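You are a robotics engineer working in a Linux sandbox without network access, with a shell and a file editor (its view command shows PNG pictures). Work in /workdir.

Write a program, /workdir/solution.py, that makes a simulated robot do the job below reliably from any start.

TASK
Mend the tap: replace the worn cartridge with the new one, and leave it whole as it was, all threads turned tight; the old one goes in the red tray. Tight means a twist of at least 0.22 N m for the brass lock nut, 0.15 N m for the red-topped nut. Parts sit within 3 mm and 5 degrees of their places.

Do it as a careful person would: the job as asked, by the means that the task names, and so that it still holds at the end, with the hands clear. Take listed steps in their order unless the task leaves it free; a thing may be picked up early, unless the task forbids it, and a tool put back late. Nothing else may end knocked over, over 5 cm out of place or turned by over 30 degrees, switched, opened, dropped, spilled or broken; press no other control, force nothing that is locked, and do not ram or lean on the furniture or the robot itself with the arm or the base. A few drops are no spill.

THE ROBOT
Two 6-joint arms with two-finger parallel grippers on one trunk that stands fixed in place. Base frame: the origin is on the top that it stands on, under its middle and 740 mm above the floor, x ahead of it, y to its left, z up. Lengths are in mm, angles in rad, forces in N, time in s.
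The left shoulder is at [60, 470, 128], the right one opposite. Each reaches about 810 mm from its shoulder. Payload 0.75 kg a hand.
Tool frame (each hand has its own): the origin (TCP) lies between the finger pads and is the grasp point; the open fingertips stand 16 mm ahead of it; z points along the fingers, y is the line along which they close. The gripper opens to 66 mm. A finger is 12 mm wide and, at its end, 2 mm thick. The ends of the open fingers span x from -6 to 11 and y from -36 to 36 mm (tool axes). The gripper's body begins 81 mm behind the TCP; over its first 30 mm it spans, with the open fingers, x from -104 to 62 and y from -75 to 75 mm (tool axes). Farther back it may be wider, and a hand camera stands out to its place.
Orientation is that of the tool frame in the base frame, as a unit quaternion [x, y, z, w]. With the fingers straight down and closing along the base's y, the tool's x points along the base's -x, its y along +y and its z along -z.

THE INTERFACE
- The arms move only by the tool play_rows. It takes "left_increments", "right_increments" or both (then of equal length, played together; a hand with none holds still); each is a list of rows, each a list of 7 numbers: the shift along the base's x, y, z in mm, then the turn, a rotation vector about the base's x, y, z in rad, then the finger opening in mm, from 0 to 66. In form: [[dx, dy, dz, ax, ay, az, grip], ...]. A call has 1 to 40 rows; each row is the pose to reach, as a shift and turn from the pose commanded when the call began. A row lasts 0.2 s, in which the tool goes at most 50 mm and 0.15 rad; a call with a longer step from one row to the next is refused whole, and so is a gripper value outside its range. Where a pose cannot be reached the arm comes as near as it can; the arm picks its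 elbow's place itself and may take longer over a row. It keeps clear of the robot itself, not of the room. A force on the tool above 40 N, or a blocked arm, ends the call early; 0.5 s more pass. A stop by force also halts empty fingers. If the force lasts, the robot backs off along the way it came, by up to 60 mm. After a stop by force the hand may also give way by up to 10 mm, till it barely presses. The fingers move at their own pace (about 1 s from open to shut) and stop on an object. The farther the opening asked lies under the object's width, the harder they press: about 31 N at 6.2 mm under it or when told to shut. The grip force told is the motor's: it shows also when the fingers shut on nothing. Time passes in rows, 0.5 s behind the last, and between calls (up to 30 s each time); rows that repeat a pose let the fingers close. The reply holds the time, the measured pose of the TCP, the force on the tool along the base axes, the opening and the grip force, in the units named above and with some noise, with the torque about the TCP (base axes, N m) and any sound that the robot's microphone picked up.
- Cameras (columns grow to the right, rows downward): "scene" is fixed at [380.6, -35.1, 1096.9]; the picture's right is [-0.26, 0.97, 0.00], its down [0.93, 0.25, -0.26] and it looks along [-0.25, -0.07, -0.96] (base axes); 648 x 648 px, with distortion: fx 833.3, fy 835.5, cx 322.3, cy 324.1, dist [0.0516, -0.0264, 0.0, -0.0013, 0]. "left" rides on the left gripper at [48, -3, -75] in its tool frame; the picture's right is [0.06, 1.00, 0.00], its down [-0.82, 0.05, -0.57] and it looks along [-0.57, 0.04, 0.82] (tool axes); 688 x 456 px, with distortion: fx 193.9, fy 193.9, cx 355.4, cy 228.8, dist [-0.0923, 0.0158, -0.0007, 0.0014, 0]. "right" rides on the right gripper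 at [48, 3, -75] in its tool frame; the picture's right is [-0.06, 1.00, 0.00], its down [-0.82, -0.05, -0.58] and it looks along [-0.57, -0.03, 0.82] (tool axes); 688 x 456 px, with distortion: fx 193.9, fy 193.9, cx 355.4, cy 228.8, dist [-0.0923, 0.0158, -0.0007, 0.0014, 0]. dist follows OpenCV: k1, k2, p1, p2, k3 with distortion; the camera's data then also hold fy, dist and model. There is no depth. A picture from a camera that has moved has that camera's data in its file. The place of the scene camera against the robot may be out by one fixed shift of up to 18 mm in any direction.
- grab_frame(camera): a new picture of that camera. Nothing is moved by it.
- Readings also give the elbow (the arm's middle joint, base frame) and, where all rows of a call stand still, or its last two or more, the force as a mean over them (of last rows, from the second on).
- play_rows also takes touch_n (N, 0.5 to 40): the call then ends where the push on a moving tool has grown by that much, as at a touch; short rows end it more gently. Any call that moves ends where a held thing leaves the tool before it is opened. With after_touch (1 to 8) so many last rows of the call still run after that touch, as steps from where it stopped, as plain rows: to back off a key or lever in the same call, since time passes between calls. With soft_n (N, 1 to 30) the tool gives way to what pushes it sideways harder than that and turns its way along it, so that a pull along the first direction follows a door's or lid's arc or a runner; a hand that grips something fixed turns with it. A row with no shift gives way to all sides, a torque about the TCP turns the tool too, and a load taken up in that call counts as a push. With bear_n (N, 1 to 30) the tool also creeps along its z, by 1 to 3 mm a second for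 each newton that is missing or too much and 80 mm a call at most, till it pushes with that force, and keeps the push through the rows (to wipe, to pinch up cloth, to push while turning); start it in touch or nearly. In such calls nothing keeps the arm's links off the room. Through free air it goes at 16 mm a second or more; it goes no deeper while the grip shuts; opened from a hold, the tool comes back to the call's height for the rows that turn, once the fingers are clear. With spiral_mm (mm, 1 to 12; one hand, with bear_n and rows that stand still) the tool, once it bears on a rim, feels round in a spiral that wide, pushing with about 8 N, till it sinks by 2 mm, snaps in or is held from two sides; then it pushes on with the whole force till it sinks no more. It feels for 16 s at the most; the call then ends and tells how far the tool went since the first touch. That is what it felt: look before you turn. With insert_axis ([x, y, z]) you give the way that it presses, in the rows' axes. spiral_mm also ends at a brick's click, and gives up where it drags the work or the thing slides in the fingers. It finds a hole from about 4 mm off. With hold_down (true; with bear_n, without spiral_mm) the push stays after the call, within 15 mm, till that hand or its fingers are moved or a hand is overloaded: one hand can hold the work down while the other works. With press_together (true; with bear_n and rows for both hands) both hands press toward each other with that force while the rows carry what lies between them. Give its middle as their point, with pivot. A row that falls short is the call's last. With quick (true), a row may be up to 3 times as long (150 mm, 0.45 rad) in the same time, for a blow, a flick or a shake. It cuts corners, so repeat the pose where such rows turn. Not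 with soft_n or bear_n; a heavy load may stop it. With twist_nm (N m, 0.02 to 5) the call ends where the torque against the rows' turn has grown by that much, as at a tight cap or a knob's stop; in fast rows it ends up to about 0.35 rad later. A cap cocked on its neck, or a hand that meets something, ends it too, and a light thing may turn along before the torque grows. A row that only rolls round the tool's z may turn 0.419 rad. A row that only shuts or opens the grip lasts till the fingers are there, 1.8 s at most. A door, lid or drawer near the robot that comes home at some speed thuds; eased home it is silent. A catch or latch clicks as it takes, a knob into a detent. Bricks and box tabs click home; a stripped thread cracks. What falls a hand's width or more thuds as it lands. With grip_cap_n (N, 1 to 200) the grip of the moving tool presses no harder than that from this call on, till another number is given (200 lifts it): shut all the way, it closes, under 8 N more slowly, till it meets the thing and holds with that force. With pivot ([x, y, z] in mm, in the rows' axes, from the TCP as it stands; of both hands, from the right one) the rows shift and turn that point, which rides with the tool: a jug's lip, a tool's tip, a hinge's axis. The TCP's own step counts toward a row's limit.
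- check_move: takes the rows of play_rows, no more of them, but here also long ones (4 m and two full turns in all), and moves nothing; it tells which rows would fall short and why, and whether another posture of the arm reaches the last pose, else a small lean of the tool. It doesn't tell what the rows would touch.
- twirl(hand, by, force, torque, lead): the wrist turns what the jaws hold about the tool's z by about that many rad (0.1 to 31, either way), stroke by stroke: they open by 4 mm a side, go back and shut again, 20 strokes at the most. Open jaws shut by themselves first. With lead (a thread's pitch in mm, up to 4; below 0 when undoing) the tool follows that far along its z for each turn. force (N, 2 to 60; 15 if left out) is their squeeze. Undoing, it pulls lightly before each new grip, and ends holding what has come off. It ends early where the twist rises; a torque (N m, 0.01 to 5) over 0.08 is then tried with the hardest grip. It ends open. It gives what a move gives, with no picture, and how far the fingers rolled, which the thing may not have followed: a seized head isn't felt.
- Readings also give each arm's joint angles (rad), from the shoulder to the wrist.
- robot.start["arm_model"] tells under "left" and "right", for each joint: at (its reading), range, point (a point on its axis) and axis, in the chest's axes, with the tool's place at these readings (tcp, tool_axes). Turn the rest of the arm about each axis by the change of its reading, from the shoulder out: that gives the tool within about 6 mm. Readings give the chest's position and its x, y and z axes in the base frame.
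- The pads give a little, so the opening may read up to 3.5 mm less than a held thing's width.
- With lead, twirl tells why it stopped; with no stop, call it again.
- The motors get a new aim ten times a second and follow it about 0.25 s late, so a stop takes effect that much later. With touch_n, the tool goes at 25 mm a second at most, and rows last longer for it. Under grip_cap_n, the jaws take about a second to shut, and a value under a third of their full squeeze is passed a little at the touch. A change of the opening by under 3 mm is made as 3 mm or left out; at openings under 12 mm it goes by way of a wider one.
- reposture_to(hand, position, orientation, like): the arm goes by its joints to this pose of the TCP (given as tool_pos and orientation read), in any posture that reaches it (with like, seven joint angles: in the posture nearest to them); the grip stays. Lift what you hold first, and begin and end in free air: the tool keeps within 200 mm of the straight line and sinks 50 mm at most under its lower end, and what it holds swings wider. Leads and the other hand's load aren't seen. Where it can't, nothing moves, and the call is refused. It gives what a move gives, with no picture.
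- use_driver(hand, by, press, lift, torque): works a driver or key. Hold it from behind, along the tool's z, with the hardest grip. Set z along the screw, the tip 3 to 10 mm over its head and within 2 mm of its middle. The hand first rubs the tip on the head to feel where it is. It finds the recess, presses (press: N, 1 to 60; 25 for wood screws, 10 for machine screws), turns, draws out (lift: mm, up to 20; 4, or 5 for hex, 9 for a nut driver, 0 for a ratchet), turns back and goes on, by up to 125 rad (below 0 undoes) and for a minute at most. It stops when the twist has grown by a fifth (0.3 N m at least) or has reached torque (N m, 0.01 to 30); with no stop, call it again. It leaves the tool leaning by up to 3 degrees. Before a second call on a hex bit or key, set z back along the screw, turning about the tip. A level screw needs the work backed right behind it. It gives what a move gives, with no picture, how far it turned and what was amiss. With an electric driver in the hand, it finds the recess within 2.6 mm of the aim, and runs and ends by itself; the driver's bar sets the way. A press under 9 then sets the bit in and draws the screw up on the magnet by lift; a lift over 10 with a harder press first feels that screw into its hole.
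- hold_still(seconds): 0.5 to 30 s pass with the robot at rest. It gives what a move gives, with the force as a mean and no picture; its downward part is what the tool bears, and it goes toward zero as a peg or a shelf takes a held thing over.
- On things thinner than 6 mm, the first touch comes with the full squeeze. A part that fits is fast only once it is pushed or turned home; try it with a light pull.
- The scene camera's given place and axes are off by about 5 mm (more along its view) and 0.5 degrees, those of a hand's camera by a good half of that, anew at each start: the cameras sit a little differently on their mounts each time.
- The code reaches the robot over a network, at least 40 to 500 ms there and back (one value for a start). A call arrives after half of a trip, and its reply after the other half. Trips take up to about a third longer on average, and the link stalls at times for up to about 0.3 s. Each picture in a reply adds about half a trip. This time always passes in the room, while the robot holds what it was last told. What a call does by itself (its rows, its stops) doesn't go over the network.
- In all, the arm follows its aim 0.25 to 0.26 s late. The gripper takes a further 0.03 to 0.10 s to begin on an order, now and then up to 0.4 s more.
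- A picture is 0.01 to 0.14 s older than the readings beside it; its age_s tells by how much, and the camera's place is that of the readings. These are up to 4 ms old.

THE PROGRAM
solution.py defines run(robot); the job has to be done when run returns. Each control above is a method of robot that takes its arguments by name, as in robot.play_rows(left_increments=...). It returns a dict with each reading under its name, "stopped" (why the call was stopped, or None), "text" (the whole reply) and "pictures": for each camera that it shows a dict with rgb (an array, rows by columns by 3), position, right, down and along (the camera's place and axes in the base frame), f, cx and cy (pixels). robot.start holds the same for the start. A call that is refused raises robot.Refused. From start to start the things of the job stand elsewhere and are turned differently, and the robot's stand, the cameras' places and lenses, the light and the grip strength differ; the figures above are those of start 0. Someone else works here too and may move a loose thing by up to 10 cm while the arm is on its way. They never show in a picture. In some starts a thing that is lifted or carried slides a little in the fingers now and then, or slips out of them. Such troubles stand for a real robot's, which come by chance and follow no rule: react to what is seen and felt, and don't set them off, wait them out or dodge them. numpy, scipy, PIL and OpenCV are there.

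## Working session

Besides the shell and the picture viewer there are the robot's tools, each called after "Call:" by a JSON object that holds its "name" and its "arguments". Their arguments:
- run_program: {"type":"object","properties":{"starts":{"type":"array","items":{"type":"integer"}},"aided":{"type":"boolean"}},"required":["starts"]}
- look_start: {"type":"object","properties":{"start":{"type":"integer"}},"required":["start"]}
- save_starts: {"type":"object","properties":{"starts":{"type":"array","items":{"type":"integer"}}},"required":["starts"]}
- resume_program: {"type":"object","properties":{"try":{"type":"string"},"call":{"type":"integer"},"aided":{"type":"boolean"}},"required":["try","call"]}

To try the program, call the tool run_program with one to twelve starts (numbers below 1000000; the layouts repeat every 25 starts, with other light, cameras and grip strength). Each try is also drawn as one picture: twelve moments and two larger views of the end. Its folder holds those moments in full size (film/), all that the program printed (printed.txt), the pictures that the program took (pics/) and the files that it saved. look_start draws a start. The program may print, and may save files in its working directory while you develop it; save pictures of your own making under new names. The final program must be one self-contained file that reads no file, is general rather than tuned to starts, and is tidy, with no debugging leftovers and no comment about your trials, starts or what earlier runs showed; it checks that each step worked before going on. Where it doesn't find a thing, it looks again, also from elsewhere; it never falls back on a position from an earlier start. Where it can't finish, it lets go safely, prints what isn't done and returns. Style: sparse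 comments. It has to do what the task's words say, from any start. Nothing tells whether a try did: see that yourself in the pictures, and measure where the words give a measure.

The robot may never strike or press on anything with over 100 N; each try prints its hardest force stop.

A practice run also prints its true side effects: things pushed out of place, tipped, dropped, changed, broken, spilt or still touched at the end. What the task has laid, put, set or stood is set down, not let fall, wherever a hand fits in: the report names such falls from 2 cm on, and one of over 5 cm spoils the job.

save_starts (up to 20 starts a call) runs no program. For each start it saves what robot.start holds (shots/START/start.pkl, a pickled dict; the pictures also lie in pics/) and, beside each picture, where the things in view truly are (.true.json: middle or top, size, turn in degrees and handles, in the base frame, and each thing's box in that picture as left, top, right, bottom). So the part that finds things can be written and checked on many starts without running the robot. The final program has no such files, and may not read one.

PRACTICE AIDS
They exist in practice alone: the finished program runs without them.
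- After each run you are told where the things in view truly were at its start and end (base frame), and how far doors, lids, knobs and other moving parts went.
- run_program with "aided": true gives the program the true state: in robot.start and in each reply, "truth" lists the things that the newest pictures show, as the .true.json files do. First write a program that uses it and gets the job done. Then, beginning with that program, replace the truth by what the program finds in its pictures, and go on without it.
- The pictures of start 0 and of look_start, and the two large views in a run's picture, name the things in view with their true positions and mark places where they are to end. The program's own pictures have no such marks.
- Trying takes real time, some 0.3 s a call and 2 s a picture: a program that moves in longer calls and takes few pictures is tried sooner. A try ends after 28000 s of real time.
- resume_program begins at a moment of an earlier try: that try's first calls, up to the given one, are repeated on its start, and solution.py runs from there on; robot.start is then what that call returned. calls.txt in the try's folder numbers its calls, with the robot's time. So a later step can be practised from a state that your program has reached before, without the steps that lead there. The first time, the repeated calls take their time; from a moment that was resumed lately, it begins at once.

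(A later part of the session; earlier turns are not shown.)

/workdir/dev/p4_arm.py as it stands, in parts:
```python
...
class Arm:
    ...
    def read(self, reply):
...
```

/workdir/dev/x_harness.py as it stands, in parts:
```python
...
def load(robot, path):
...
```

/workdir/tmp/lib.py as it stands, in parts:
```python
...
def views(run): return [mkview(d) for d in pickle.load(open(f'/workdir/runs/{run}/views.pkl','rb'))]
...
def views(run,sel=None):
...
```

Call:
{"name": "run_program", "arguments": {"starts": [0,4,6,7,9,10,11,12,14,15,16,22], "aided": true}}

```text
start 0: the program ran to its end; ended at 582 s after 340 calls; force stops 0; side effects: none; picture: runs/031_start0/film.png
truly, at the start (base frame, mm): new cartridge middle [116.0, -299.0, 44.0], turned 72.0 degrees; cross handle middle [115.0, -50.0, 138.0], turned 90.0 degrees; gold dome cover middle [115.0, -50.0, 99.0], turned 90.0 degrees; red-topped nut top [-135.0, -50.0, 0.0], turned 90.0 degrees; scrap tray top [112.0, 124.0, 4.0], turned 96.0 degrees
truly, at the end (base frame, mm): new cartridge middle [159.0, -182.0, 16.0], turned 16.0 degrees; cross handle middle [193.0, -262.0, 14.0], turned -142.0 degrees; brass lock nut middle [197.0, -206.0, 15.0], turned 80.0 degrees; gold dome cover middle [88.0, -147.0, 28.0], turned -149.0 degrees; red-topped nut top [-135.0, -50.0, 0.0], turned 90.0 degrees; worn cartridge middle [104.0, 123.0, 48.0], turned 89.0 degrees; scrap tray top [112.0, 124.0, 4.0], turned 96.0 degrees; red tray middle [112.0, 124.0, 15.0], turned 96.0 degrees
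right [107.7  -46.6    0.83] [ 0.4 -0.  -0.5 -0.4  2.1  0.4 -1.2] [-1.6 -0.9 -2. ] n 16 rms 0.87
left [112.77 -51.87  -1.85] [-0.4  0.   0.2 -0.2  1.  -0.   4.4] [ 0.6  0.2 -3.4] n 16 rms 0.62
main right tray [101. 131.   5.] new [ 110. -296.    1.]
  INJECT red-topped nut call<send<move<travel<look_from from [  1.  -1. 196.] row 13
  #85 move<travel<look_from injected slip ['heard: thud']
the red-topped nut slipped in the fingers
SKIPPED strip red-topped nut Trouble('the red-topped nut was not found')
  INJECT cross handle call<send<move<travel<look_from from [ 135. -111.  202.] row 1
  #137 move<travel<look_from injected slip ['heard: thud']
the cross handle slipped in the fingers
1 strip cross handle     from call 123  t=257 real=272 at=[  79.5 -210.6   -0. ] axis=[1.  0.1]
  #155 comes_loose<take_off<fetch  ['heard: pop']
  INJECT dome cover call<send<move<travel<look_from from [  1.   1. 202.] row 7
  #157 move<travel<look_from injected slip ['heard: thud']
the dome cover slipped in the fingers
SKIPPED strip dome cover Trouble('the dome cover was not found')
  INJECT lock nut call<send<move<travel<look_from from [  1.  -0. 202.] row 9
  #252 move<travel<look_from injected slip ['heard: thud']
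the lock nut slipped in the fingers
3 strip lock nut         from call 196  t=453 real=457 at=[  82.6 -155.1    0. ] axis=[0.8 0.4]
  INJECT worn cartridge call<send<lower<set_down<scrap from [-11. 176.  48.] row 0
  #282 lower<set_down<scrap injected slip 
4 scrap worn cartridge   from call 261  t=495 real=496 at=[-13.1 173.5  10.2] axis=[-0.   0.1]
  INJECT new cartridge call<send<move<travel<put_on from [   4. -249.  154.] row 7
  #300 move<travel<put_on injected slip 
the new cartridge slipped in the fingers
SKIPPED fit new cartridge Trouble('the new cartridge was not found')
end at call 340

start 4: the program ran to its end; ended at 681 s after 415 calls; force stops 0; side effects: tap worn was dropped, not set down; picture: runs/031_start4/film.png
truly, at the start (base frame, mm): new cartridge middle [49.0, -169.0, 44.0], turned 154.0 degrees; cross handle middle [115.0, 0.0, 138.0], turned 90.0 degrees; gold dome cover middle [115.0, 0.0, 99.0], turned 90.0 degrees; red-topped nut top [-135.0, 0.0, 0.0], turned 90.0 degrees; scrap tray top [129.0, 179.0, 4.0], turned 72.0 degrees; red tray middle [129.0, 179.0, 15.0], turned 72.0 degrees
truly, at the end (base frame, mm): new cartridge middle [115.0, 0.0, 120.0], turned 152.0 degrees; cross handle middle [173.0, -140.0, 14.0], turned 134.0 degrees; brass lock nut middle [150.0, -231.0, 15.0], turned -166.0 degrees; gold dome cover middle [-35.0, -142.0, 20.0], turned 88.0 degrees; red-topped nut top [-135.0, 0.0, 0.0], turned 90.0 degrees; worn cartridge middle [-67.0, 69.0, 16.0], turned 143.0 degrees; scrap tray top [129.0, 179.0, 4.0], turned 72.0 degrees; red tray middle [129.0, 179.0, 15.0], turned 72.0 degrees; tap leaflet middle [-264.0, 69.0, 133.0], turned 81.0 degrees
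right [108.34   2.03   0.59] [ 0.7 -0.  -0.2 -0.3  2.5  0.1  1.1] [ 1.   0.9 -0.9] n 16 rms 0.73
left [120.45   1.76  -1.14] [ 0.1  0.   0.1  0.1 -0.8 -0.7  0.2] [ 2.3 -0.5 -3.5] n 16 rms 0.69
main right tray [118. 187.   5.] new [  44. -168.    1.]
  INJECT red-topped nut call<send<move<travel<look_from from [ -0.  -0. 198.] row 16
  #88 move<travel<look_from injected slip ['heard: thud']
the red-topped nut slipped in the fingers
SKIPPED strip red-topped nut Trouble('the red-topped nut was not found')
  INJECT cross handle call<send<move<travel<look_from from [  1.  -1. 203.] row 1
  #140 move<travel<look_from injected slip 
the cross handle slipped in the fingers
1 strip cross handle     from call 126  t=305 real=333 at=[  58.8 -139.4   -1.2] axis=[ 0.4 -0. ]
  #183 comes_loose<take_off<fetch  ['heard: pop']
  INJECT dome cover call<send<move<travel<look_from from [ -1.   0. 201.] row 2
  #185 move<travel<look_from injected slip 
the dome cover slipped in the fingers
2 strip dome cover       from call 173  t=368 real=395 at=[-150.6 -140.8   -0.6] axis=[-0.7  0.9]
  INJECT lock nut call<send<move<travel<look_from from [  0.  -0. 205.] row 16
  #280 move<travel<look_from injected slip ['heard: thud']
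the lock nut slipped in the fingers
3 strip lock nut         from call 218  t=489 real=524 at=[  35.  -230.    -0.1] axis=[0.1 0.5]
  INJECT worn cartridge call<send<lower<set_down<scrap from [ 13. 182.  57.] row 1
  #309 lower<set_down<scrap injected slip 
the worn cartridge slipped in the fingers
  #336 move<travel<look_from stopped in row 7 (left hand): the held thing left the tool; the commanded pose is now the measured one ['heard: thud']
the worn cartridge slipped in the fingers
SKIPPED scrap worn cartridge Trouble('the worn cartridge was not found')
  INJECT new cartridge call<send<lower<put_on<fit from [ -0.   0. 125.] row 1
  #401 lower<put_on<fit injected slip 
5 fit new cartridge      from call 377  t=680 real=708 at=[-0.3 -0.3 75.9] axis=[0. 0.]
end at call 415

start 6: the program ran to its end; ended at 598 s after 330 calls; force stops 0; side effects: none; picture: runs/031_start6/film.png
truly, at the start (base frame, mm): new cartridge middle [247.0, -120.0, 44.0], turned -100.0 degrees; cross handle middle [115.0, 50.0, 138.0], turned 90.0 degrees; gold dome cover middle [115.0, 50.0, 99.0], turned 90.0 degrees; scrap tray top [154.0, 295.0, 4.0], turned 98.0 degrees; red tray middle [154.0, 295.0, 15.0], turned 98.0 degrees
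truly, at the end (base frame, mm): new cartridge middle [115.0, 49.0, 120.0], turned -105.0 degrees; cross handle middle [-76.0, 300.0, 14.0], turned -18.0 degrees; brass lock nut middle [304.0, 214.0, 15.0], turned -4.0 degrees; gold dome cover middle [48.0, 146.0, 20.0], turned 90.0 degrees; worn cartridge middle [153.0, 292.0, 48.0], turned 89.0 degrees; scrap tray top [154.0, 294.0, 4.0], turned 98.0 degrees; red tray middle [154.0, 294.0, 15.0], turned 98.0 degrees; tap leaflet middle [-221.0, -12.0, 133.0], turned 76.0 degrees
right [120.16  49.67   4.03] [ 0.4 -0.   0.2 -1.5  0.3  0.  -0.9] [0.4 0.7 1.8] n 13 rms 0.87
left [114.8   52.63  -3.09] [ 1.   0.  -0.2  0.9 -2.4  0.7  3.7] [ 4.4  2.8 -5.4] n 16 rms 0.66
main left tray [150. 306.   1.] new [ 249. -116.   -3.]
  INJECT red-topped nut call<send<move<travel<look_from from [  1.   0. 195.] row 19
  #90 move<travel<look_from injected slip ['heard: thud']
the red-topped nut slipped in the fingers
0 strip red-topped nut   from call  38  t=191 real=214 at=[94.8 54.3 -0. ] axis=[-0.1  0.4]
  INJECT cross handle call<send<move<travel<look_from from [ -1.   1. 203.] row 2
  #110 move<travel<look_from injected slip ['heard: thud']
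the cross handle slipped in the fingers
1 strip cross handle     from call  98  t=248 real=273 at=[-189.6  250.6   -0. ] axis=[0.3 0.3]
  #141 comes_loose<take_off<fetch  ['heard: pop']
  INJECT dome cover call<send<move<travel<look_from from [-66. 109. 206.] row 3
  #144 move<travel<look_from injected slip ['heard: thud']
the dome cover slipped in the fingers
2 strip dome cover       from call 131  t=287 real=311 at=[-67.1  96.4   0. ] axis=[-0.5  0.8]
  INJECT lock nut call<send<move<travel<look_from from [  1.  -0. 202.] row 19
  #201 move<travel<look_from injected slip ['heard: thud']
the lock nut slipped in the fingers
3 strip lock nut         from call 152  t=416 real=443 at=[187.3 162.8  -0. ] axis=[0.5 0.7]
  INJECT worn cartridge call<send<move<travel<set_down from [ 38. 246. 176.] row 6
  #235 move<travel<set_down injected slip 
the worn cartridge slipped in the fingers
4 scrap worn cartridge   from call 220  t=509 real=540 at=[ 38.  242.    3.9] axis=[0.2 0.6]
  INJECT new cartridge call<send<move<travel<put_on from [ 129. -168.  155.] row 1
  #291 move<travel<put_on injected slip ['heard: thud']
the new cartridge slipped in the fingers
5 fit new cartridge      from call 277  t=598 real=622 at=[ 0.2 -0.3 76.3] axis=[0. 0.]
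end at call 330

start 7: the program ran to its end; ended at 591 s after 343 calls; force stops 2, the hardest at 49 N; side effects: tap worn is still touched; picture: runs/031_start7/film.png
truly, at the start (base frame, mm): new cartridge middle [19.0, -153.0, 44.0], turned -122.0 degrees; cross handle middle [115.0, -100.0, 138.0], turned 90.0 degrees; gold dome cover middle [115.0, -100.0, 99.0], turned 90.0 degrees; red-topped nut top [-135.0, -100.0, 0.0], turned 90.0 degrees; scrap tray top [183.0, 135.0, 4.0], turned 122.0 degrees
truly, at the end (base frame, mm): new cartridge middle [2.0, -78.0, 16.0], turned -97.0 degrees; cross handle middle [-47.0, -238.0, 14.0], turned 134.0 degrees; brass lock nut middle [115.0, -100.0, 100.0], turned 19.0 degrees; gold dome cover middle [154.0, -341.0, 20.0], turned -93.0 degrees; red-topped nut top [-135.0, -100.0, 0.0], turned 90.0 degrees; worn cartridge middle [115.0, -102.0, 123.0], turned 88.0 degrees; scrap tray top [183.0, 135.0, 4.0], turned 122.0 degrees; red tray middle [183.0, 135.0, 15.0], turned 122.0 degrees; tap leaflet middle [-200.0, 18.0, 133.0], turned 88.0 degrees
k nut Trouble('the lock nut could not be handled')
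  #317 move<travel<take_off stopped in row 5 (right hand): the held thing left the tool; the commanded pose is now the measured one ['stops so far: 1, the hardest at 49 N']
SKIPPED scrap worn cartridge Trouble('the right arm was stopped: stopped in row 5 (right hand): the held thing left the tool; the commanded pose is now the measured one')
  #318 move<travel<pick  ['stops so far: 1, the hardest at 49 N']
  #319 move<travel<pick  ['stops so far: 1, the hardest at 49 N']
  #321 move<pick<fetch  ['stops so far: 1, the hardest at 49 N']
  #322 lower<pick<fetch  ['stops so far: 1, the hardest at 49 N']
  #323 lower<pick<fetch  ['stops so far: 1, the hardest at 49 N']
  #324 lower<pick<fetch  ['stops so far: 1, the hardest at 49 N']
  #325 lower<pick<fetch  ['stops so far: 1, the hardest at 49 N']
  #326 fingers<grip<pick  ['stops so far: 1, the hardest at 49 N']
  #327 move<travel<put_on  ['stops so far: 1, the hardest at 49 N']
  #328 move<travel<put_on  ['stops so far: 1, the hardest at 49 N']
  #330 settle<put_on<fit  ['stops so far: 1, the hardest at 49 N']
  #331 settle<put_on<fit  ['stops so far: 1, the hardest at 49 N']
  #332 settle<put_on<fit  ['stops so far: 1, the hardest at 49 N']
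  #333 lower<put_on<fit  ['stops so far: 1, the hardest at 49 N']
  #334 move<put_on<fit  ['stops so far: 1, the hardest at 49 N']
  #336 settle<put_on<fit  ['stops so far: 1, the hardest at 49 N']
  #337 settle<put_on<fit  ['stops so far: 1, the hardest at 49 N']
  #338 settle<put_on<fit  ['stops so far: 1, the hardest at 49 N']
  INJECT new cartridge call<send<lower<put_on<fit from [-14.   3. 170.] row 0
  #339 lower<put_on<fit injected slip ['heard: thud', 'stops so far: 1, the hardest at 49 N']
the new cartridge slipped in the fingers
  #340 slack<save_caught<recover  ['stops so far: 1, the hardest at 49 N']
  #341 fingers<save_caught<recover  ['stops so far: 1, the hardest at 49 N']
  #342 move<rise<save_caught  ['stops so far: 1, the hardest at 49 N']
  #343 move<travel<look_from stopped in row 4 (right hand): the force on the tool passed its limit at 45 N (the readings are from after the stop); the commanded pose is now the measured one ['stops so far: 2, the hardest at 49 N']
SKIPPED fit new cartridge Trouble('the right arm was stopped: stopped in row 4 (right hand): the force on the tool passed its limit at 45 N (the readings are from after the stop); the commanded pose is now the measured one')
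end at call 343

start 9: the program ran to its end; ended at 733 s after 430 calls; force stops 0; side effects: tap worn was dropped, not set down; picture: runs/031_start9/film.png
truly, at the start (base frame, mm): new cartridge middle [175.0, -191.0, 44.0], turned 30.0 degrees; cross handle middle [115.0, 0.0, 138.0], turned 90.0 degrees; gold dome cover middle [115.0, 0.0, 99.0], turned 90.0 degrees; red-topped nut top [-135.0, 0.0, 0.0], turned 90.0 degrees; scrap tray top [145.0, 185.0, 4.0], turned 77.0 degrees; red tray middle [145.0, 185.0, 15.0], turned 77.0 degrees
truly, at the end (base frame, mm): new cartridge middle [186.0, -253.0, 16.0], turned 13.0 degrees; cross handle middle [223.0, -120.0, 14.0], turned 63.0 degrees; brass lock nut middle [-45.0, -150.0, 15.0], turned 19.0 degrees; gold dome cover middle [59.0, -150.0, 20.0], turned 96.0 degrees; red-topped nut top [-135.0, 0.0, 0.0], turned 90.0 degrees; worn cartridge middle [141.0, 84.0, 46.0], turned 41.0 degrees; scrap tray top [146.0, 189.0, 4.0], turned 78.0 degrees; red tray middle [146.0, 189.0, 15.0], turned 78.0 degrees; tap leaflet middle [-227.0, 87.0, 133.0], turned 102.0 degrees
right [122.25   0.74  -1.53] [-0.1  0.   0.5 -0.8 -0.1 -1.2 -3.1] [ 1.5  0.7 -5.6] n 16 rms 0.58
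left [125.79   1.96  -4.99] [ 0.3  0.   0.2  0.9 -1.5 -2.8 -0.2] [ 1.1 -0.4 -3.3] n 16 rms 0.57
main right tray [154. 194.   2.] new [ 182. -191.   -2.]
  INJECT red-topped nut call<send<move<travel<look_from from [ -1.  -1. 197.] row 16
  #89 move<travel<look_from injected slip ['heard: thud']
the red-topped nut slipped in the fingers
0 strip red-topped nut   from call  41  t=180 real=192 at=[  -6.2 -133.7   -0. ] axis=[-0.2 -0. ]
  INJECT cross handle call<send<move<travel<set_down from [ 109. -119.  171.] row 3
  #114 move<travel<set_down injected slip ['heard: thud']
the cross handle slipped in the fingers
1 strip cross handle     from call  98  t=220 real=236 at=[ 108.3 -119.7   -0. ] axis=[ 0.2 -0.1]
  #133 comes_loose<take_off<fetch  ['heard: pop']
  INJECT dome cover call<send<move<travel<look_from from [ -56. -136.  208.] row 0
  #136 move<travel<look_from injected slip ['heard: thud']
the dome cover slipped in the fingers
2 strip dome cover       from call 123  t=254 real=266 at=[ -57.1 -149.6    0. ] axis=[-0.2  0.2]
  INJECT lock nut call<send<move<travel<look_from from [  0.  -1. 204.] row 2
  #201 move<travel<look_from injected slip 
the lock nut slipped in the fingers
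the lock nut slipped in the fingers
the lock nut slipped in the fingers
the lock nut slipped in the fingers
3 strip lock nut         from call 144  t=553 real=551 at=[-160.2 -150.3    0.2] axis=[-0.1 -0.2]
  INJECT worn cartridge call<send<move<travel<look_from from [  0.  -1. 172.] row 3
  #339 move<travel<look_from injected slip 
the worn cartridge slipped in the fingers
SKIPPED scrap worn cartridge Trouble('the worn cartridge was not found')
  INJECT new cartridge call<send<move<travel<put_on from [  57. -192.  150.] row 1
  #390 move<travel<put_on injected slip ['heard: thud']
the new cartridge slipped in the fingers
SKIPPED fit new cartridge Trouble('the new cartridge was not found')
end at call 430

start 10: the program ran to its end; ended at 745 s after 378 calls; force stops 0; side effects: none; picture: runs/031_start10/film.png
truly, at the start (base frame, mm): new cartridge middle [149.0, -196.0, 44.0], turned 1.0 degrees; cross handle middle [115.0, -50.0, 138.0], turned 90.0 degrees; gold dome cover middle [115.0, -50.0, 99.0], turned 90.0 degrees; red-topped nut top [-135.0, -50.0, 0.0], turned 90.0 degrees; scrap tray top [177.0, 144.0, 4.0], turned 106.0 degrees; red tray middle [177.0, 144.0, 15.0], turned 106.0 degrees
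truly, at the end (base frame, mm): new cartridge middle [115.0, -50.0, 120.0], turned 1.0 degrees; cross handle middle [222.0, -151.0, 14.0], turned 113.0 degrees; brass lock nut middle [13.0, -159.0, 15.0], turned 51.0 degrees; gold dome cover middle [-136.0, -277.0, 20.0], turned 163.0 degrees; red-topped nut top [-135.0, -50.0, 0.0], turned 90.0 degrees; worn cartridge middle [178.0, 142.0, 48.0], turned 36.0 degrees; scrap tray top [177.0, 144.0, 4.0], turned 106.0 degrees; red tray middle [177.0, 144.0, 15.0], turned 106.0 degrees; tap leaflet middle [-269.0, -186.0, 133.0], turned 72.0 degrees
right [109.02 -47.63   0.45] [ 0.2 -0.  -0.3 -0.7  1.3  1.  -2.6] [ 1.3 -0.2  2. ] n 16 rms 0.83
left [131.66 -50.64  -1.57] [ 0.7  0.   0.3 -0.2 -1.8 -2.5  2.8] [-3.1 -0.8 -0. ] n 13 rms 0.50
main right tray [173. 155.   4.] new [ 144. -194.    0.]
  INJECT red-topped nut call<send<move<travel<look_from from [  1.  -0. 196.] row 7
  #81 move<travel<look_from injected slip ['heard: thud']
the red-topped nut slipped in the fingers
SKIPPED strip red-topped nut Trouble('the red-topped nut was not found')
  INJECT cross handle call<send<move<travel<set_down from [111. -99. 173.] row 5
  #136 move<travel<set_down injected slip 
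SKIPPED strip cross handle Trouble('the right arm was stopped: injected slip')
  #146 comes_loose<take_off<fetch  ['heard: pop']
  INJECT dome cover call<send<move<travel<set_down from [-114. -101.  175.] row 5
  #152 move<travel<set_down injected slip 
SKIPPED strip dome cover Trouble('the right arm was stopped: injected slip')
  INJECT lock nut call<send<move<take_off<fetch from [  1.  -0. 118.] row 8
  #202 move<take_off<fetch injected slip 
the lock nut slipped in the fingers
the lock nut slipped in the fingers
the lock nut slipped in the fingers
3 strip lock nut         from call 152  t=606 real=605 at=[-101.3 -109.7   -1.3] axis=[0.8 0.2]
  INJECT worn cartridge call<send<move<travel<look_from from [ -0.   0. 173.] row 5
  #317 move<travel<look_from injected slip ['heard: thud']
the worn cartridge slipped in the fingers
4 scrap worn cartridge   from call 302  t=696 real=676 at=[ 62.1 192.3   4.7] axis=[-0.6  0.8]
  INJECT new cartridge call<send<lower<put_on<fit from [ -1.   0. 116.] row 0
  #374 lower<put_on<fit injected slip 
5 fit new cartridge      from call 351  t=745 real=713 at=[-0.4  0.3 76.2] axis=[0. 0.]
end at call 378

start 11: the program ran to its end; ended at 636 s after 381 calls; force stops 0; side effects: none; picture: runs/031_start11/film.png
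truly, at the start (base frame, mm): new cartridge middle [99.0, -284.0, 44.0], turned 157.0 degrees; cross handle middle [115.0, 0.0, 138.0], turned 90.0 degrees; gold dome cover middle [115.0, 0.0, 99.0], turned 90.0 degrees; worn cartridge middle [115.0, 0.0, 120.0], turned 90.0 degrees; scrap tray top [118.0, 247.0, 4.0], turned 93.0 degrees; red tray middle [118.0, 247.0, 15.0], turned 93.0 degrees
truly, at the end (base frame, mm): new cartridge middle [102.0, 4.0, 126.0], turned 156.0 degrees; cross handle middle [-49.0, -138.0, 14.0], turned 107.0 degrees; brass lock nut middle [-65.0, -203.0, 24.0], turned -93.0 degrees; gold dome cover middle [114.0, -136.0, 20.0], turned 118.0 degrees; red-topped nut top [-135.0, 0.0, 0.0], turned 90.0 degrees; worn cartridge middle [110.0, 247.0, 48.0], turned 90.0 degrees; scrap tray top [118.0, 247.0, 4.0], turned 93.0 degrees; red tray middle [118.0, 247.0, 15.0], turned 93.0 degrees; tap leaflet middle [-187.0, -107.0, 133.0], turned 95.0 degrees
right [110.65   1.76  -0.71] [ 0.7 -0.  -0.2 -0.   2.4 -0.5 -0.7] [ 3.5  0.1 -2.5] n 16 rms 0.66
left [113.29  -0.36  -0.96] [-0.5 -0.  -0.  -0.8  1.4  0.3  1.1] [-2.1 -1.2  6.3] n 16 rms 0.68
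main right tray [113. 252.   3.] new [  98. -282.   -1.]
  INJECT red-topped nut call<send<move<travel<look_from from [ -0.  -1. 196.] row 21
  #98 move<travel<look_from injected slip ['heard: thud']
the red-topped nut slipped in the fingers
0 strip red-topped nut   from call  41  t=202 real=220 at=[  87.3 -143.7    0. ] axis=[-0.2  0. ]
  INJECT cross handle call<send<move<travel<set_down from [ -59. -140.  175.] row 0
  #121 move<travel<set_down injected slip ['heard: thud']
the cross handle slipped in the fingers
1 strip cross handle     from call 106  t=238 real=260 at=[-162.5 -137.8   -0. ] axis=[0.2 0.1]
  #137 fingers<grip<take_off  ['heard: pop']
  INJECT dome cover call<send<move<travel<look_from from [ -29. -130.  205.] row 1
  #141 move<travel<look_from injected slip ['heard: thud']
the dome cover slipped in the fingers
2 strip dome cover       from call 129  t=269 real=293 at=[  -1.2 -135.7   -0. ] axis=[-0.3  0.1]
  INJECT lock nut call<send<move<travel<look_from from [  1.  -1. 204.] row 15
  #230 move<travel<look_from injected slip ['heard: thud']
the lock nut slipped in the fingers
SKIPPED strip lock nut Trouble('the lock nut was not found')
  INJECT worn cartridge call<send<move<travel<set_down from [  1. 246. 177.] row 3
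  #285 move<travel<set_down injected slip ['heard: thud']
the worn cartridge slipped in the fingers
4 scrap worn cartridge   from call 270  t=543 real=575 at=[ -5.4 246.7   4.4] axis=[0.1 0.2]
  INJECT new cartridge call<send<move<travel<put_on from [ -17. -284.  156.] row 13
  #341 move<travel<put_on injected slip 
the new cartridge slipped in the fingers
SKIPPED fit new cartridge Trouble('the new cartridge was not found')
end at call 381

start 12: the program ran to its end; ended at 476 s after 239 calls; force stops 0; side effects: tap cartridge is still touched; tap worn was dropped, not set down; picture: runs/031_start12/film.png
truly, at the start (base frame, mm): new cartridge middle [188.0, -115.0, 44.0], turned 123.0 degrees; cross handle middle [115.0, -50.0, 138.0], turned 90.0 degrees; gold dome cover middle [115.0, -50.0, 99.0], turned 90.0 degrees; red-topped nut top [-135.0, -50.0, 0.0], turned 90.0 degrees; scrap tray top [91.0, 180.0, 4.0], turned 95.0 degrees
truly, at the end (base frame, mm): new cartridge middle [156.0, -85.0, 159.0], turned 148.0 degrees; cross handle middle [23.0, -111.0, 18.0], turned -91.0 degrees; brass lock nut middle [65.0, -141.0, 15.0], turned -68.0 degrees; gold dome cover middle [50.0, -334.0, 20.0], turned -88.0 degrees; red-topped nut top [-135.0, -50.0, 0.0], turned 90.0 degrees; worn cartridge middle [-12.0, -93.0, 16.0], turned -48.0 degrees; scrap tray top [91.0, 180.0, 4.0], turned 95.0 degrees; red tray middle [91.0, 180.0, 15.0], turned 95.0 degrees; tap leaflet middle [-241.0, 45.0, 133.0], turned 99.0 degrees
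right [108.49 -47.18  -0.15] [ 0.5 -0.  -0.3 -0.3  2.1  0.7  0.3] [ 1.4 -0.4  0.5] n 16 rms 0.86
left [124.55 -48.81  -1.11] [ 0.6  0.   0.2 -0.6 -2.2 -0.5  0.8] [-2.3  0.7 -1.2] n 13 rms 0.48
main right tray [ 82. 188.   4.] new [ 182. -111.   -0.]
  INJECT red-topped nut call<send<move<travel<look_from from [  0.  -1. 197.] row 4
  #79 move<travel<look_from injected slip ['heard: thud']
the red-topped nut slipped in the fingers
0 strip red-topped nut   from call  37  t=178 real=182 at=[-149.   -30.5   -0. ] axis=[-0.   0.1]
  INJECT cross handle call<send<move<travel<look_from from [  1.  -1. 212.] row 0
  #100 move<travel<look_from injected slip 
SKIPPED strip cross handle Trouble('the right arm was stopped: injected slip')
  #101 move<travel<take_off  ['heard: thud']
  #109 comes_loose<take_off<fetch  ['heard: pop']
  INJECT dome cover call<send<move<travel<look_from from [ -0.   2. 205.] row 2
  #111 move<travel<look_from injected slip 
SKIPPED strip dome cover Trouble('the right arm was stopped: injected slip')
  #112 move<travel<take_off  ['heard: thud']
  INJECT lock nut call<send<move<travel<look_from from [ -0.   0. 204.] row 19
  #164 move<travel<look_from injected slip ['heard: thud']
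the lock nut slipped in the fingers
3 strip lock nut         from call 111  t=342 real=344 at=[-49.9 -91.1  -0.1] axis=[ 0.4 -0.1]
  INJECT worn cartridge call<send<move<travel<look_from from [  1.   1. 140.] row 3
  #187 move<travel<look_from injected slip 
the worn cartridge slipped in the fingers
SKIPPED scrap worn cartridge Trouble('the worn cartridge was not found')
  INJECT new cartridge call<send<move<travel<put_on from [ 75. -66. 155.] row 2
  #239 move<travel<put_on injected slip 
SKIPPED fit new cartridge Trouble('the right arm was stopped: injected slip')
end at call 239

start 14: the program ran to its end; ended at 722 s after 379 calls; force stops 0; side effects: none; picture: runs/031_start14/film.png
truly, at the start (base frame, mm): new cartridge middle [234.0, -137.0, 44.0], turned 72.0 degrees; cross handle middle [115.0, 0.0, 138.0], turned 90.0 degrees; gold dome cover middle [115.0, 0.0, 99.0], turned 90.0 degrees; red-topped nut top [-135.0, 0.0, 0.0], turned 90.0 degrees; scrap tray top [167.0, 210.0, 4.0], turned 110.0 degrees; red tray middle [167.0, 210.0, 15.0], turned 110.0 degrees
truly, at the end (base frame, mm): new cartridge middle [246.0, 160.0, 16.0], turned 134.0 degrees; cross handle middle [11.0, -138.0, 14.0], turned 134.0 degrees; brass lock nut middle [12.0, -329.0, 24.0], turned -67.0 degrees; gold dome cover middle [162.0, -177.0, 20.0], turned 105.0 degrees; red-topped nut top [-135.0, 0.0, 0.0], turned 90.0 degrees; worn cartridge middle [90.0, -6.0, 119.0], turned 90.0 degrees; scrap tray top [164.0, 219.0, 4.0], turned 111.0 degrees; red tray middle [164.0, 219.0, 15.0], turned 111.0 degrees; tap leaflet middle [-201.0, 78.0, 133.0], turned 81.0 degrees
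right [107.27   2.48  -1.21] [ 0.7 -0.   0.1 -0.4  2.3  0.7  1.7] [ 0.4 -1.5  1.4] n 16 rms 0.66
left [109.96  -2.01  -3.13] [-0.5 -0.   0.2 -0.   1.4  0.8  0.3] [-2.3  2.2 -1. ] n 16 rms 0.55
main right tray [159. 221.   3.] new [ 228. -134.   -1.]
  INJECT red-topped nut call<send<move<travel<look_from from [ -1.  -1. 196.] row 17
  #89 move<travel<look_from injected slip ['heard: thud']
the red-topped nut slipped in the fingers
0 strip red-topped nut   from call  41  t=208 real=226 at=[ -18.7 -111.1   -0. ] axis=[-0.3  0. ]
  INJECT cross handle call<send<move<travel<set_down from [ -66. -141.  174.] row 3
  #112 move<travel<set_down injected slip ['heard: thud']
the cross handle slipped in the fingers
1 strip cross handle     from call  97  t=250 real=269 at=[-104.1 -138.2   -0. ] axis=[ 0.3 -0.1]
  #131 comes_loose<take_off<fetch  ['heard: pop']
  INJECT dome cover call<send<move<travel<set_down from [  76. -170.  174.] row 3
  #136 move<travel<set_down injected slip ['heard: thud']
the dome cover slipped in the fingers
2 strip dome cover       from call 120  t=293 real=312 at=[  36.2 -166.1    0. ] axis=[-0.6 -0. ]
  INJECT lock nut call<send<move<travel<look_from from [ -0.  -1. 203.] row 5
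  #225 move<travel<look_from injected slip ['heard: thud']
the lock nut slipped in the fingers
SKIPPED strip lock nut Trouble('the lock nut was not found')
  INJECT worn cartridge call<send<move<travel<look_from from [  0.  -0. 140.] row 3
  #275 move<travel<look_from injected slip 
the worn cartridge slipped in the fingers
SKIPPED scrap worn cartridge Trouble('the worn cartridge was not found')
  INJECT new cartridge call<send<move<put_on<fit from [ -0.   1. 159.] row 2
  #337 move<put_on<fit injected slip 
the new cartridge slipped in the fingers
SKIPPED fit new cartridge Trouble('the new cartridge was not found')
end at call 379

start 15: the program ran to its end; ended at 929 s after 547 calls; force stops 0; side effects: tap worn was dropped, not set down; picture: runs/031_start15/film.png
truly, at the start (base frame, mm): new cartridge middle [46.0, -225.0, 44.0], turned 126.0 degrees; cross handle middle [115.0, 0.0, 138.0], turned 90.0 degrees; gold dome cover middle [115.0, 0.0, 99.0], turned 90.0 degrees; red-topped nut top [-135.0, 0.0, 0.0], turned 90.0 degrees; scrap tray top [204.0, 223.0, 4.0], turned 80.0 degrees; red tray middle [204.0, 223.0, 15.0], turned 80.0 degrees
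truly, at the end (base frame, mm): new cartridge middle [113.0, -258.0, 16.0], turned 63.0 degrees; cross handle middle [70.0, -168.0, 14.0], turned 72.0 degrees; brass lock nut middle [177.0, -128.0, 15.0], turned -148.0 degrees; gold dome cover middle [206.0, -218.0, 20.0], turned -88.0 degrees; red-topped nut top [-135.0, 0.0, 0.0], turned 90.0 degrees; worn cartridge middle [202.0, 223.0, 48.0], turned 89.0 degrees; scrap tray top [205.0, 222.0, 4.0], turned 80.0 degrees; red tray middle [205.0, 222.0, 15.0], turned 80.0 degrees
right [121.24   2.6   -4.82] [ 0.2 -0.   0.4  0.4  0.8 -2.6 -0. ] [-3.3 -3.4  4.3] n 16 rms 0.69
left [114.84  -0.83  -1.48] [-0.3  0.  -0.1  0.2  0.6 -0.3  3.4] [ 4.3  1.6 -0.2] n 16 rms 0.63
main right tray [211. 232.  -1.] new [  52. -224.   -5.]
  INJECT red-topped nut call<send<move<travel<look_from from [ -0.  -2. 198.] row 14
  #95 move<travel<look_from injected slip ['heard: thud']
the red-topped nut slipped in the fingers
0 strip red-topped nut   from call  41  t=201 real=208 at=[109.2 -69.6  -0. ] axis=[-0.3 -0.4]
  INJECT cross handle call<send<move<travel<look_from from [ -43. -169.  199.] row 2
  #116 move<travel<look_from injected slip ['heard: thud']
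the cross handle slipped in the fingers
1 strip cross handle     from call 104  t=236 real=243 at=[ -45.7 -167.8   -0. ] axis=[-0.  -0.2]
  #132 fingers<grip<take_off  ['heard: pop']
  INJECT dome cover call<send<move<travel<set_down from [  96. -144.  175.] row 0
  #138 move<travel<set_down injected slip ['heard: thud']
the dome cover slipped in the fingers
2 strip dome cover       from call 124  t=270 real=278 at=[  93.7 -220.9    0. ] axis=[-1.3 -0.7]
  INJECT lock nut call<send<move<take_off<fetch from [  0.  -1. 117.] row 12
  #197 move<take_off<fetch injected slip ['heard: thud']
the lock nut slipped in the fingers
the lock nut was not seen on the tap
the lock nut slipped in the fingers
  #243 roll<unscrew<take_off stopped in row 5 (right hand): the held thing left the tool; the commanded pose is now the measured one 
the lock nut slipped in the fingers
3 strip lock nut         from call 146  t=574 real=565 at=[  61.  -129.2    0.3] axis=[-0.8 -0.6]
  INJECT worn cartridge call<send<move<travel<set_down from [139. 230. 173.] row 3
  #346 move<travel<set_down injected slip ['heard: thud']
the worn cartridge slipped in the fingers
4 scrap worn cartridge   from call 329  t=656 real=637 at=[ 86.3 223.    4. ] axis=[-0.3  0.1]
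  INJECT new cartridge call<send<move<travel<put_on from [ -69. -227.  154.] row 1
  #396 move<travel<put_on injected slip ['heard: thud']
the new cartridge slipped in the fingers
the new cartridge is not where it was
the new cartridge is not where it was
the new cartridge is not where it was
the new cartridge is not where it was
the new cartridge is not where it was
the new cartridge is not where it was
the new cartridge is not where it was
SKIPPED fit new cartridge Trouble('the new cartridge was not found')
end at call 547

start 16: the program ran to its end; ended at 642 s after 369 calls; force stops 0; side effects: none; picture: runs/031_start16/film.png
truly, at the start (base frame, mm): new cartridge middle [209.0, -81.0, 44.0], turned 111.0 degrees; cross handle middle [115.0, 0.0, 138.0], turned 90.0 degrees; gold dome cover middle [115.0, 0.0, 99.0], turned 90.0 degrees; scrap tray top [111.0, 244.0, 4.0], turned 99.0 degrees; red tray middle [111.0, 244.0, 15.0], turned 99.0 degrees
truly, at the end (base frame, mm): new cartridge middle [115.0, 1.0, 120.0], turned 166.0 degrees; cross handle middle [165.0, -174.0, 14.0], turned 59.0 degrees; brass lock nut middle [52.0, -137.0, 15.0], turned -90.0 degrees; gold dome cover middle [-11.0, -82.0, 28.0], turned -122.0 degrees; worn cartridge middle [106.0, 245.0, 48.0], turned 81.0 degrees; scrap tray top [111.0, 244.0, 4.0], turned 99.0 degrees; red tray middle [111.0, 244.0, 15.0], turned 99.0 degrees; tap leaflet middle [-300.0, 31.0, 133.0], turned 90.0 degrees
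right [128.64  -1.11  -2.05] [-0.5  0.   0.4 -0.3 -1.9 -2.7  0.3] [ 2.3 -1.8 -0.8] n 16 rms 0.82
left [112.7   -5.37  -0.04] [-1.1 -0.  -0.6 -0.5  4.2 -2.2 -0.2] [ 2.   0.1 -2.9] n 16 rms 0.76
main right tray [126. 251.   2.] new [222. -86.  -2.]
  INJECT red-topped nut call<send<move<travel<look_from from [  1.   0. 198.] row 18
  #98 move<travel<look_from injected slip ['heard: thud']
the red-topped nut slipped in the fingers
0 strip red-topped nut   from call  41  t=206 real=219 at=[ -22.9 -130.1   -0. ] axis=[-0.5 -0.3]
  INJECT cross handle call<send<move<travel<set_down from [  49. -168.  173.] row 5
  #124 move<travel<set_down injected slip 
SKIPPED strip cross handle Trouble('the right arm was stopped: injected slip')
  #126 move<travel<take_off  ['heard: thud']
  #133 fingers<grip<take_off  ['heard: pop']
  INJECT dome cover call<send<move<travel<look_from from [  82. -156.  176.] row 8
  #139 move<travel<look_from injected slip ['heard: thud']
the dome cover slipped in the fingers
SKIPPED strip dome cover Trouble('the dome cover was not found')
  INJECT lock nut call<send<move<travel<look_from from [  0.  -0. 202.] row 19
  #234 move<travel<look_from injected slip ['heard: thud']
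the lock nut slipped in the fingers
3 strip lock nut         from call 176  t=451 real=462 at=[ -62.8 -136.4   -0.1] axis=[0.6 0.1]
  INJECT worn cartridge call<send<move<travel<set_down from [ -7. 244. 176.] row 7
  #262 move<travel<set_down injected slip 
the worn cartridge slipped in the fingers
4 scrap worn cartridge   from call 243  t=545 real=566 at=[ -8.5 244.5   4.4] axis=[0.6 0.4]
  INJECT new cartridge call<send<lower<put_on<fit from [ -1.  -0. 158.] row 1
  #320 lower<put_on<fit injected slip 
the new cartridge slipped in the fingers
5 fit new cartridge      from call 304  t=642 real=661 at=[-0.3  0.4 76.5] axis=[0. 0.]
end at call 369

start 22: the program ran to its end; ended at 569 s after 317 calls; force stops 0; side effects: tap worn was dropped, not set down; picture: runs/031_start22/film.png
truly, at the start (base frame, mm): new cartridge middle [161.0, -91.0, 44.0], turned -58.0 degrees; cross handle middle [115.0, 50.0, 138.0], turned 90.0 degrees; gold dome cover middle [115.0, 50.0, 99.0], turned 90.0 degrees; red-topped nut top [-135.0, 50.0, 0.0], turned 90.0 degrees; scrap tray top [190.0, 254.0, 4.0], turned 61.0 degrees; red tray middle [190.0, 254.0, 15.0], turned 61.0 degrees
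truly, at the end (base frame, mm): new cartridge middle [116.0, 50.0, 120.0], turned -59.0 degrees; cross handle middle [10.0, 160.0, 14.0], turned 46.0 degrees; brass lock nut middle [291.0, 307.0, 24.0], turned 160.0 degrees; gold dome cover middle [-36.0, 113.0, 20.0], turned 89.0 degrees; red-topped nut top [-135.0, 50.0, 0.0], turned 90.0 degrees; worn cartridge middle [177.0, 287.0, 20.0], turned 71.0 degrees; scrap tray top [186.0, 259.0, 4.0], turned 63.0 degrees; red tray middle [186.0, 259.0, 15.0], turned 63.0 degrees; tap leaflet middle [-281.0, 18.0, 133.0], turned 74.0 degrees
right [113.44  50.95   2.14] [ 0.8 -0.  -0.6 -0.3  2.4 -1.1 -0.3] [ 1.2 -2.1  0.9] n 13 rms 0.72
left [111.61  47.3   -1.39] [-0.8 -0.   0.  -0.3  3.1 -0.8  0.6] [-3.6  2.8  4.6] n 16 rms 0.64
main left tray [190. 256.   3.] new [155. -96.  -1.]
  INJECT red-topped nut call<send<move<travel<look_from from [ -1.   1. 199.] row 16
  #92 move<travel<look_from injected slip 
SKIPPED strip red-topped nut Trouble('the left arm was stopped: injected slip')
  #93 move<travel<take_off  ['heard: thud']
  INJECT cross handle call<send<move<travel<set_down from [-99. 108. 173.] row 5
  #110 move<travel<set_down injected slip 
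SKIPPED strip cross handle Trouble('the left arm was stopped: injected slip')
  #112 move<travel<take_off  ['heard: thud']
  #120 comes_loose<take_off<fetch  ['heard: pop']
  INJECT dome cover call<send<move<travel<look_from from [-65. 111. 176.] row 6
  #125 move<travel<look_from injected slip ['heard: thud']
the dome cover slipped in the fingers
2 strip dome cover       from call 110  t=246 real=265 at=[-150.8   63.9   -0. ] axis=[-0.6  0.3]
  INJECT lock nut call<send<move<travel<set_down from [145. 106. 176.] row 0
  #199 move<travel<set_down injected slip ['heard: thud']
the lock nut slipped in the fingers
SKIPPED strip lock nut Trouble('the lock nut was not found')
  INJECT worn cartridge call<send<move<travel<look_from from [ -2.   0. 171.] row 10
  #251 move<travel<look_from injected slip ['heard: thud']
the worn cartridge slipped in the fingers
SKIPPED scrap worn cartridge Trouble('the worn cartridge was not found')
5 fit new cartridge      from call 291  t=569 real=564 at=[ 0.7  0.3 76.3] axis=[0. 0.]
end at call 317
```

```bash
cd /workdir; cat > tmp/c4.py <<'E'
exec(open('/workdir/tmp/lib.py').read())
import re,collections
for run in sorted(glob.glob('/workdir/runs/031_*')):
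    D=pickle.load(open(run+'/views.pkl','rb'))
    seen=collections.defaultdict(list)
    for d in D:
        for t in d['truth'] or []:
            if 'centre' in t and not t['name'].startswith(('tap leaf','red tray')):
                key=(tuple(int(x) for x in t['centre']),t['tilt'])
                if t['tilt']>8 and (not seen[t['name']] or seen[t['name']][-1][0]!=key): seen[t['name']].append((key,d['call']))
    print(run.split('_')[1],{k[:9]:v[:2]+v[2:][-1:] for k,v in seen.items() if v})
E
python3 tmp/c4.py; python3 - <<'E'
import pickle
D=pickle.load(open('/workdir/runs/031_start0/views.pkl','rb'))
print(D[-3]['truth'])
E
```

```text
start0 {'gold dome': [(((82, -151, 29), 90), 163), (((88, -147, 28), 90), 308)], 'brass loc': [(((197, -206, 15), 180), 258)], 'new cartr': [(((159, -182, 16), 90), 308)]}
start10 {'gold dome': [(((-136, -277, 20), 180), 156)]}
start11 {'brass loc': [(((-65, -203, 24), 90), 239)], 'new cartr': [(((102, 4, 126), 22), 348)]}
start12 {'cross han': [(((24, -109, 18), 47), 103), (((23, -111, 18), 47), 195)], 'gold dome': [(((50, -334, 20), 180), 114)], 'worn cart': [(((-12, -93, 16), 90), 195)]}
start14 {'brass loc': [(((12, -329, 24), 90), 231)], 'worn cart': [(((90, -8, 118), 50), 282), (((80, 0, 115), 69), 330), (((90, -6, 119), 49), 345)], 'new cartr': [(((117, 1, 177), 12), 334), (((246, 160, 16), 90), 345)]}
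start15 {'gold dome': [(((206, -218, 20), 180), 143)], 'new cartr': [(((113, -258, 16), 90), 404)]}
start16 {'gold dome': [(((12, -100, 29), 90), 144), (((-12, -81, 28), 90), 240), (((-11, -82, 28), 90), 243)]}
start22 {'brass loc': [(((291, 307, 24), 90), 204)], 'worn cart': [(((177, 287, 20), 90), 258)]}
start4 {'worn cart': [(((-67, 69, 16), 90), 344)]}
start6 {'brass loc': [(((304, 214, 15), 180), 210)]}
start7 {'cross han': [(((-47, -238, 14), 180), 118)], 'gold dome': [(((154, -341, 20), 180), 147)], 'new cartr': [(((103, -97, 176), 9), 335)]}
start9 {'worn cart': [(((141, 84, 46), 16), 346)], 'new cartr': [(((186, -253, 16), 90), 397)]}
[{'name': 'new cartridge', 'centre': [159.0, -182.0, 16.0], 'size': [32.0, 32.0, 88.0], 'yaw': 16.0, 'tilt': 90, 'foot_top_z': [-2.0, 35.0]}, {'name': 'cross handle', 'centre': [193.0, -262.0, 14.0], 'size': [59.0, 59.0, 28.0], 'yaw': -142.0, 'tilt': 0, 'foot_top_z': [0.0, 28.0]}, {'name': 'brass lock nut', 'centre': [197.0, -206.0, 15.0], 'size': [48.0, 48.0, 29.0], 'yaw': 80.0, 'tilt': 180, 'foot_top_z': [0.0, 29.0]}, {'name': 'gold dome cover', 'centre': [88.0, -147.0, 28.0], 'size': [57.0, 57.0, 40.0], 'yaw': -149.0, 'tilt': 90, 'foot_top_z': [-13.0, 68.0]}, {'name': 'red-topped nut', 'top': [-135.0, -50.0, 0.0], 'size': [1280.0, 880.0], 'yaw': 90.0}, {'name': 'worn cartridge', 'centre': [104.0, 123.0, 48.0], 'size': [32.0, 32.0, 88.0], 'yaw': 89.0, 'tilt': 0, 'foot_top_z': [4.0, 92.0]}, {'name': 'scrap tray', 'top': [112.0, 124.0, 4.0], 'size': [134.0, 134.0], 'yaw': 96.0}, {'name': 'red tray', 'centre': [112.0, 124.0, 15.0], 'size': [140.0, 140.0, 30.0], 'yaw': 96.0, 'tilt': 0, 'foot_top_z': [0.0, 30.0]}]
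```

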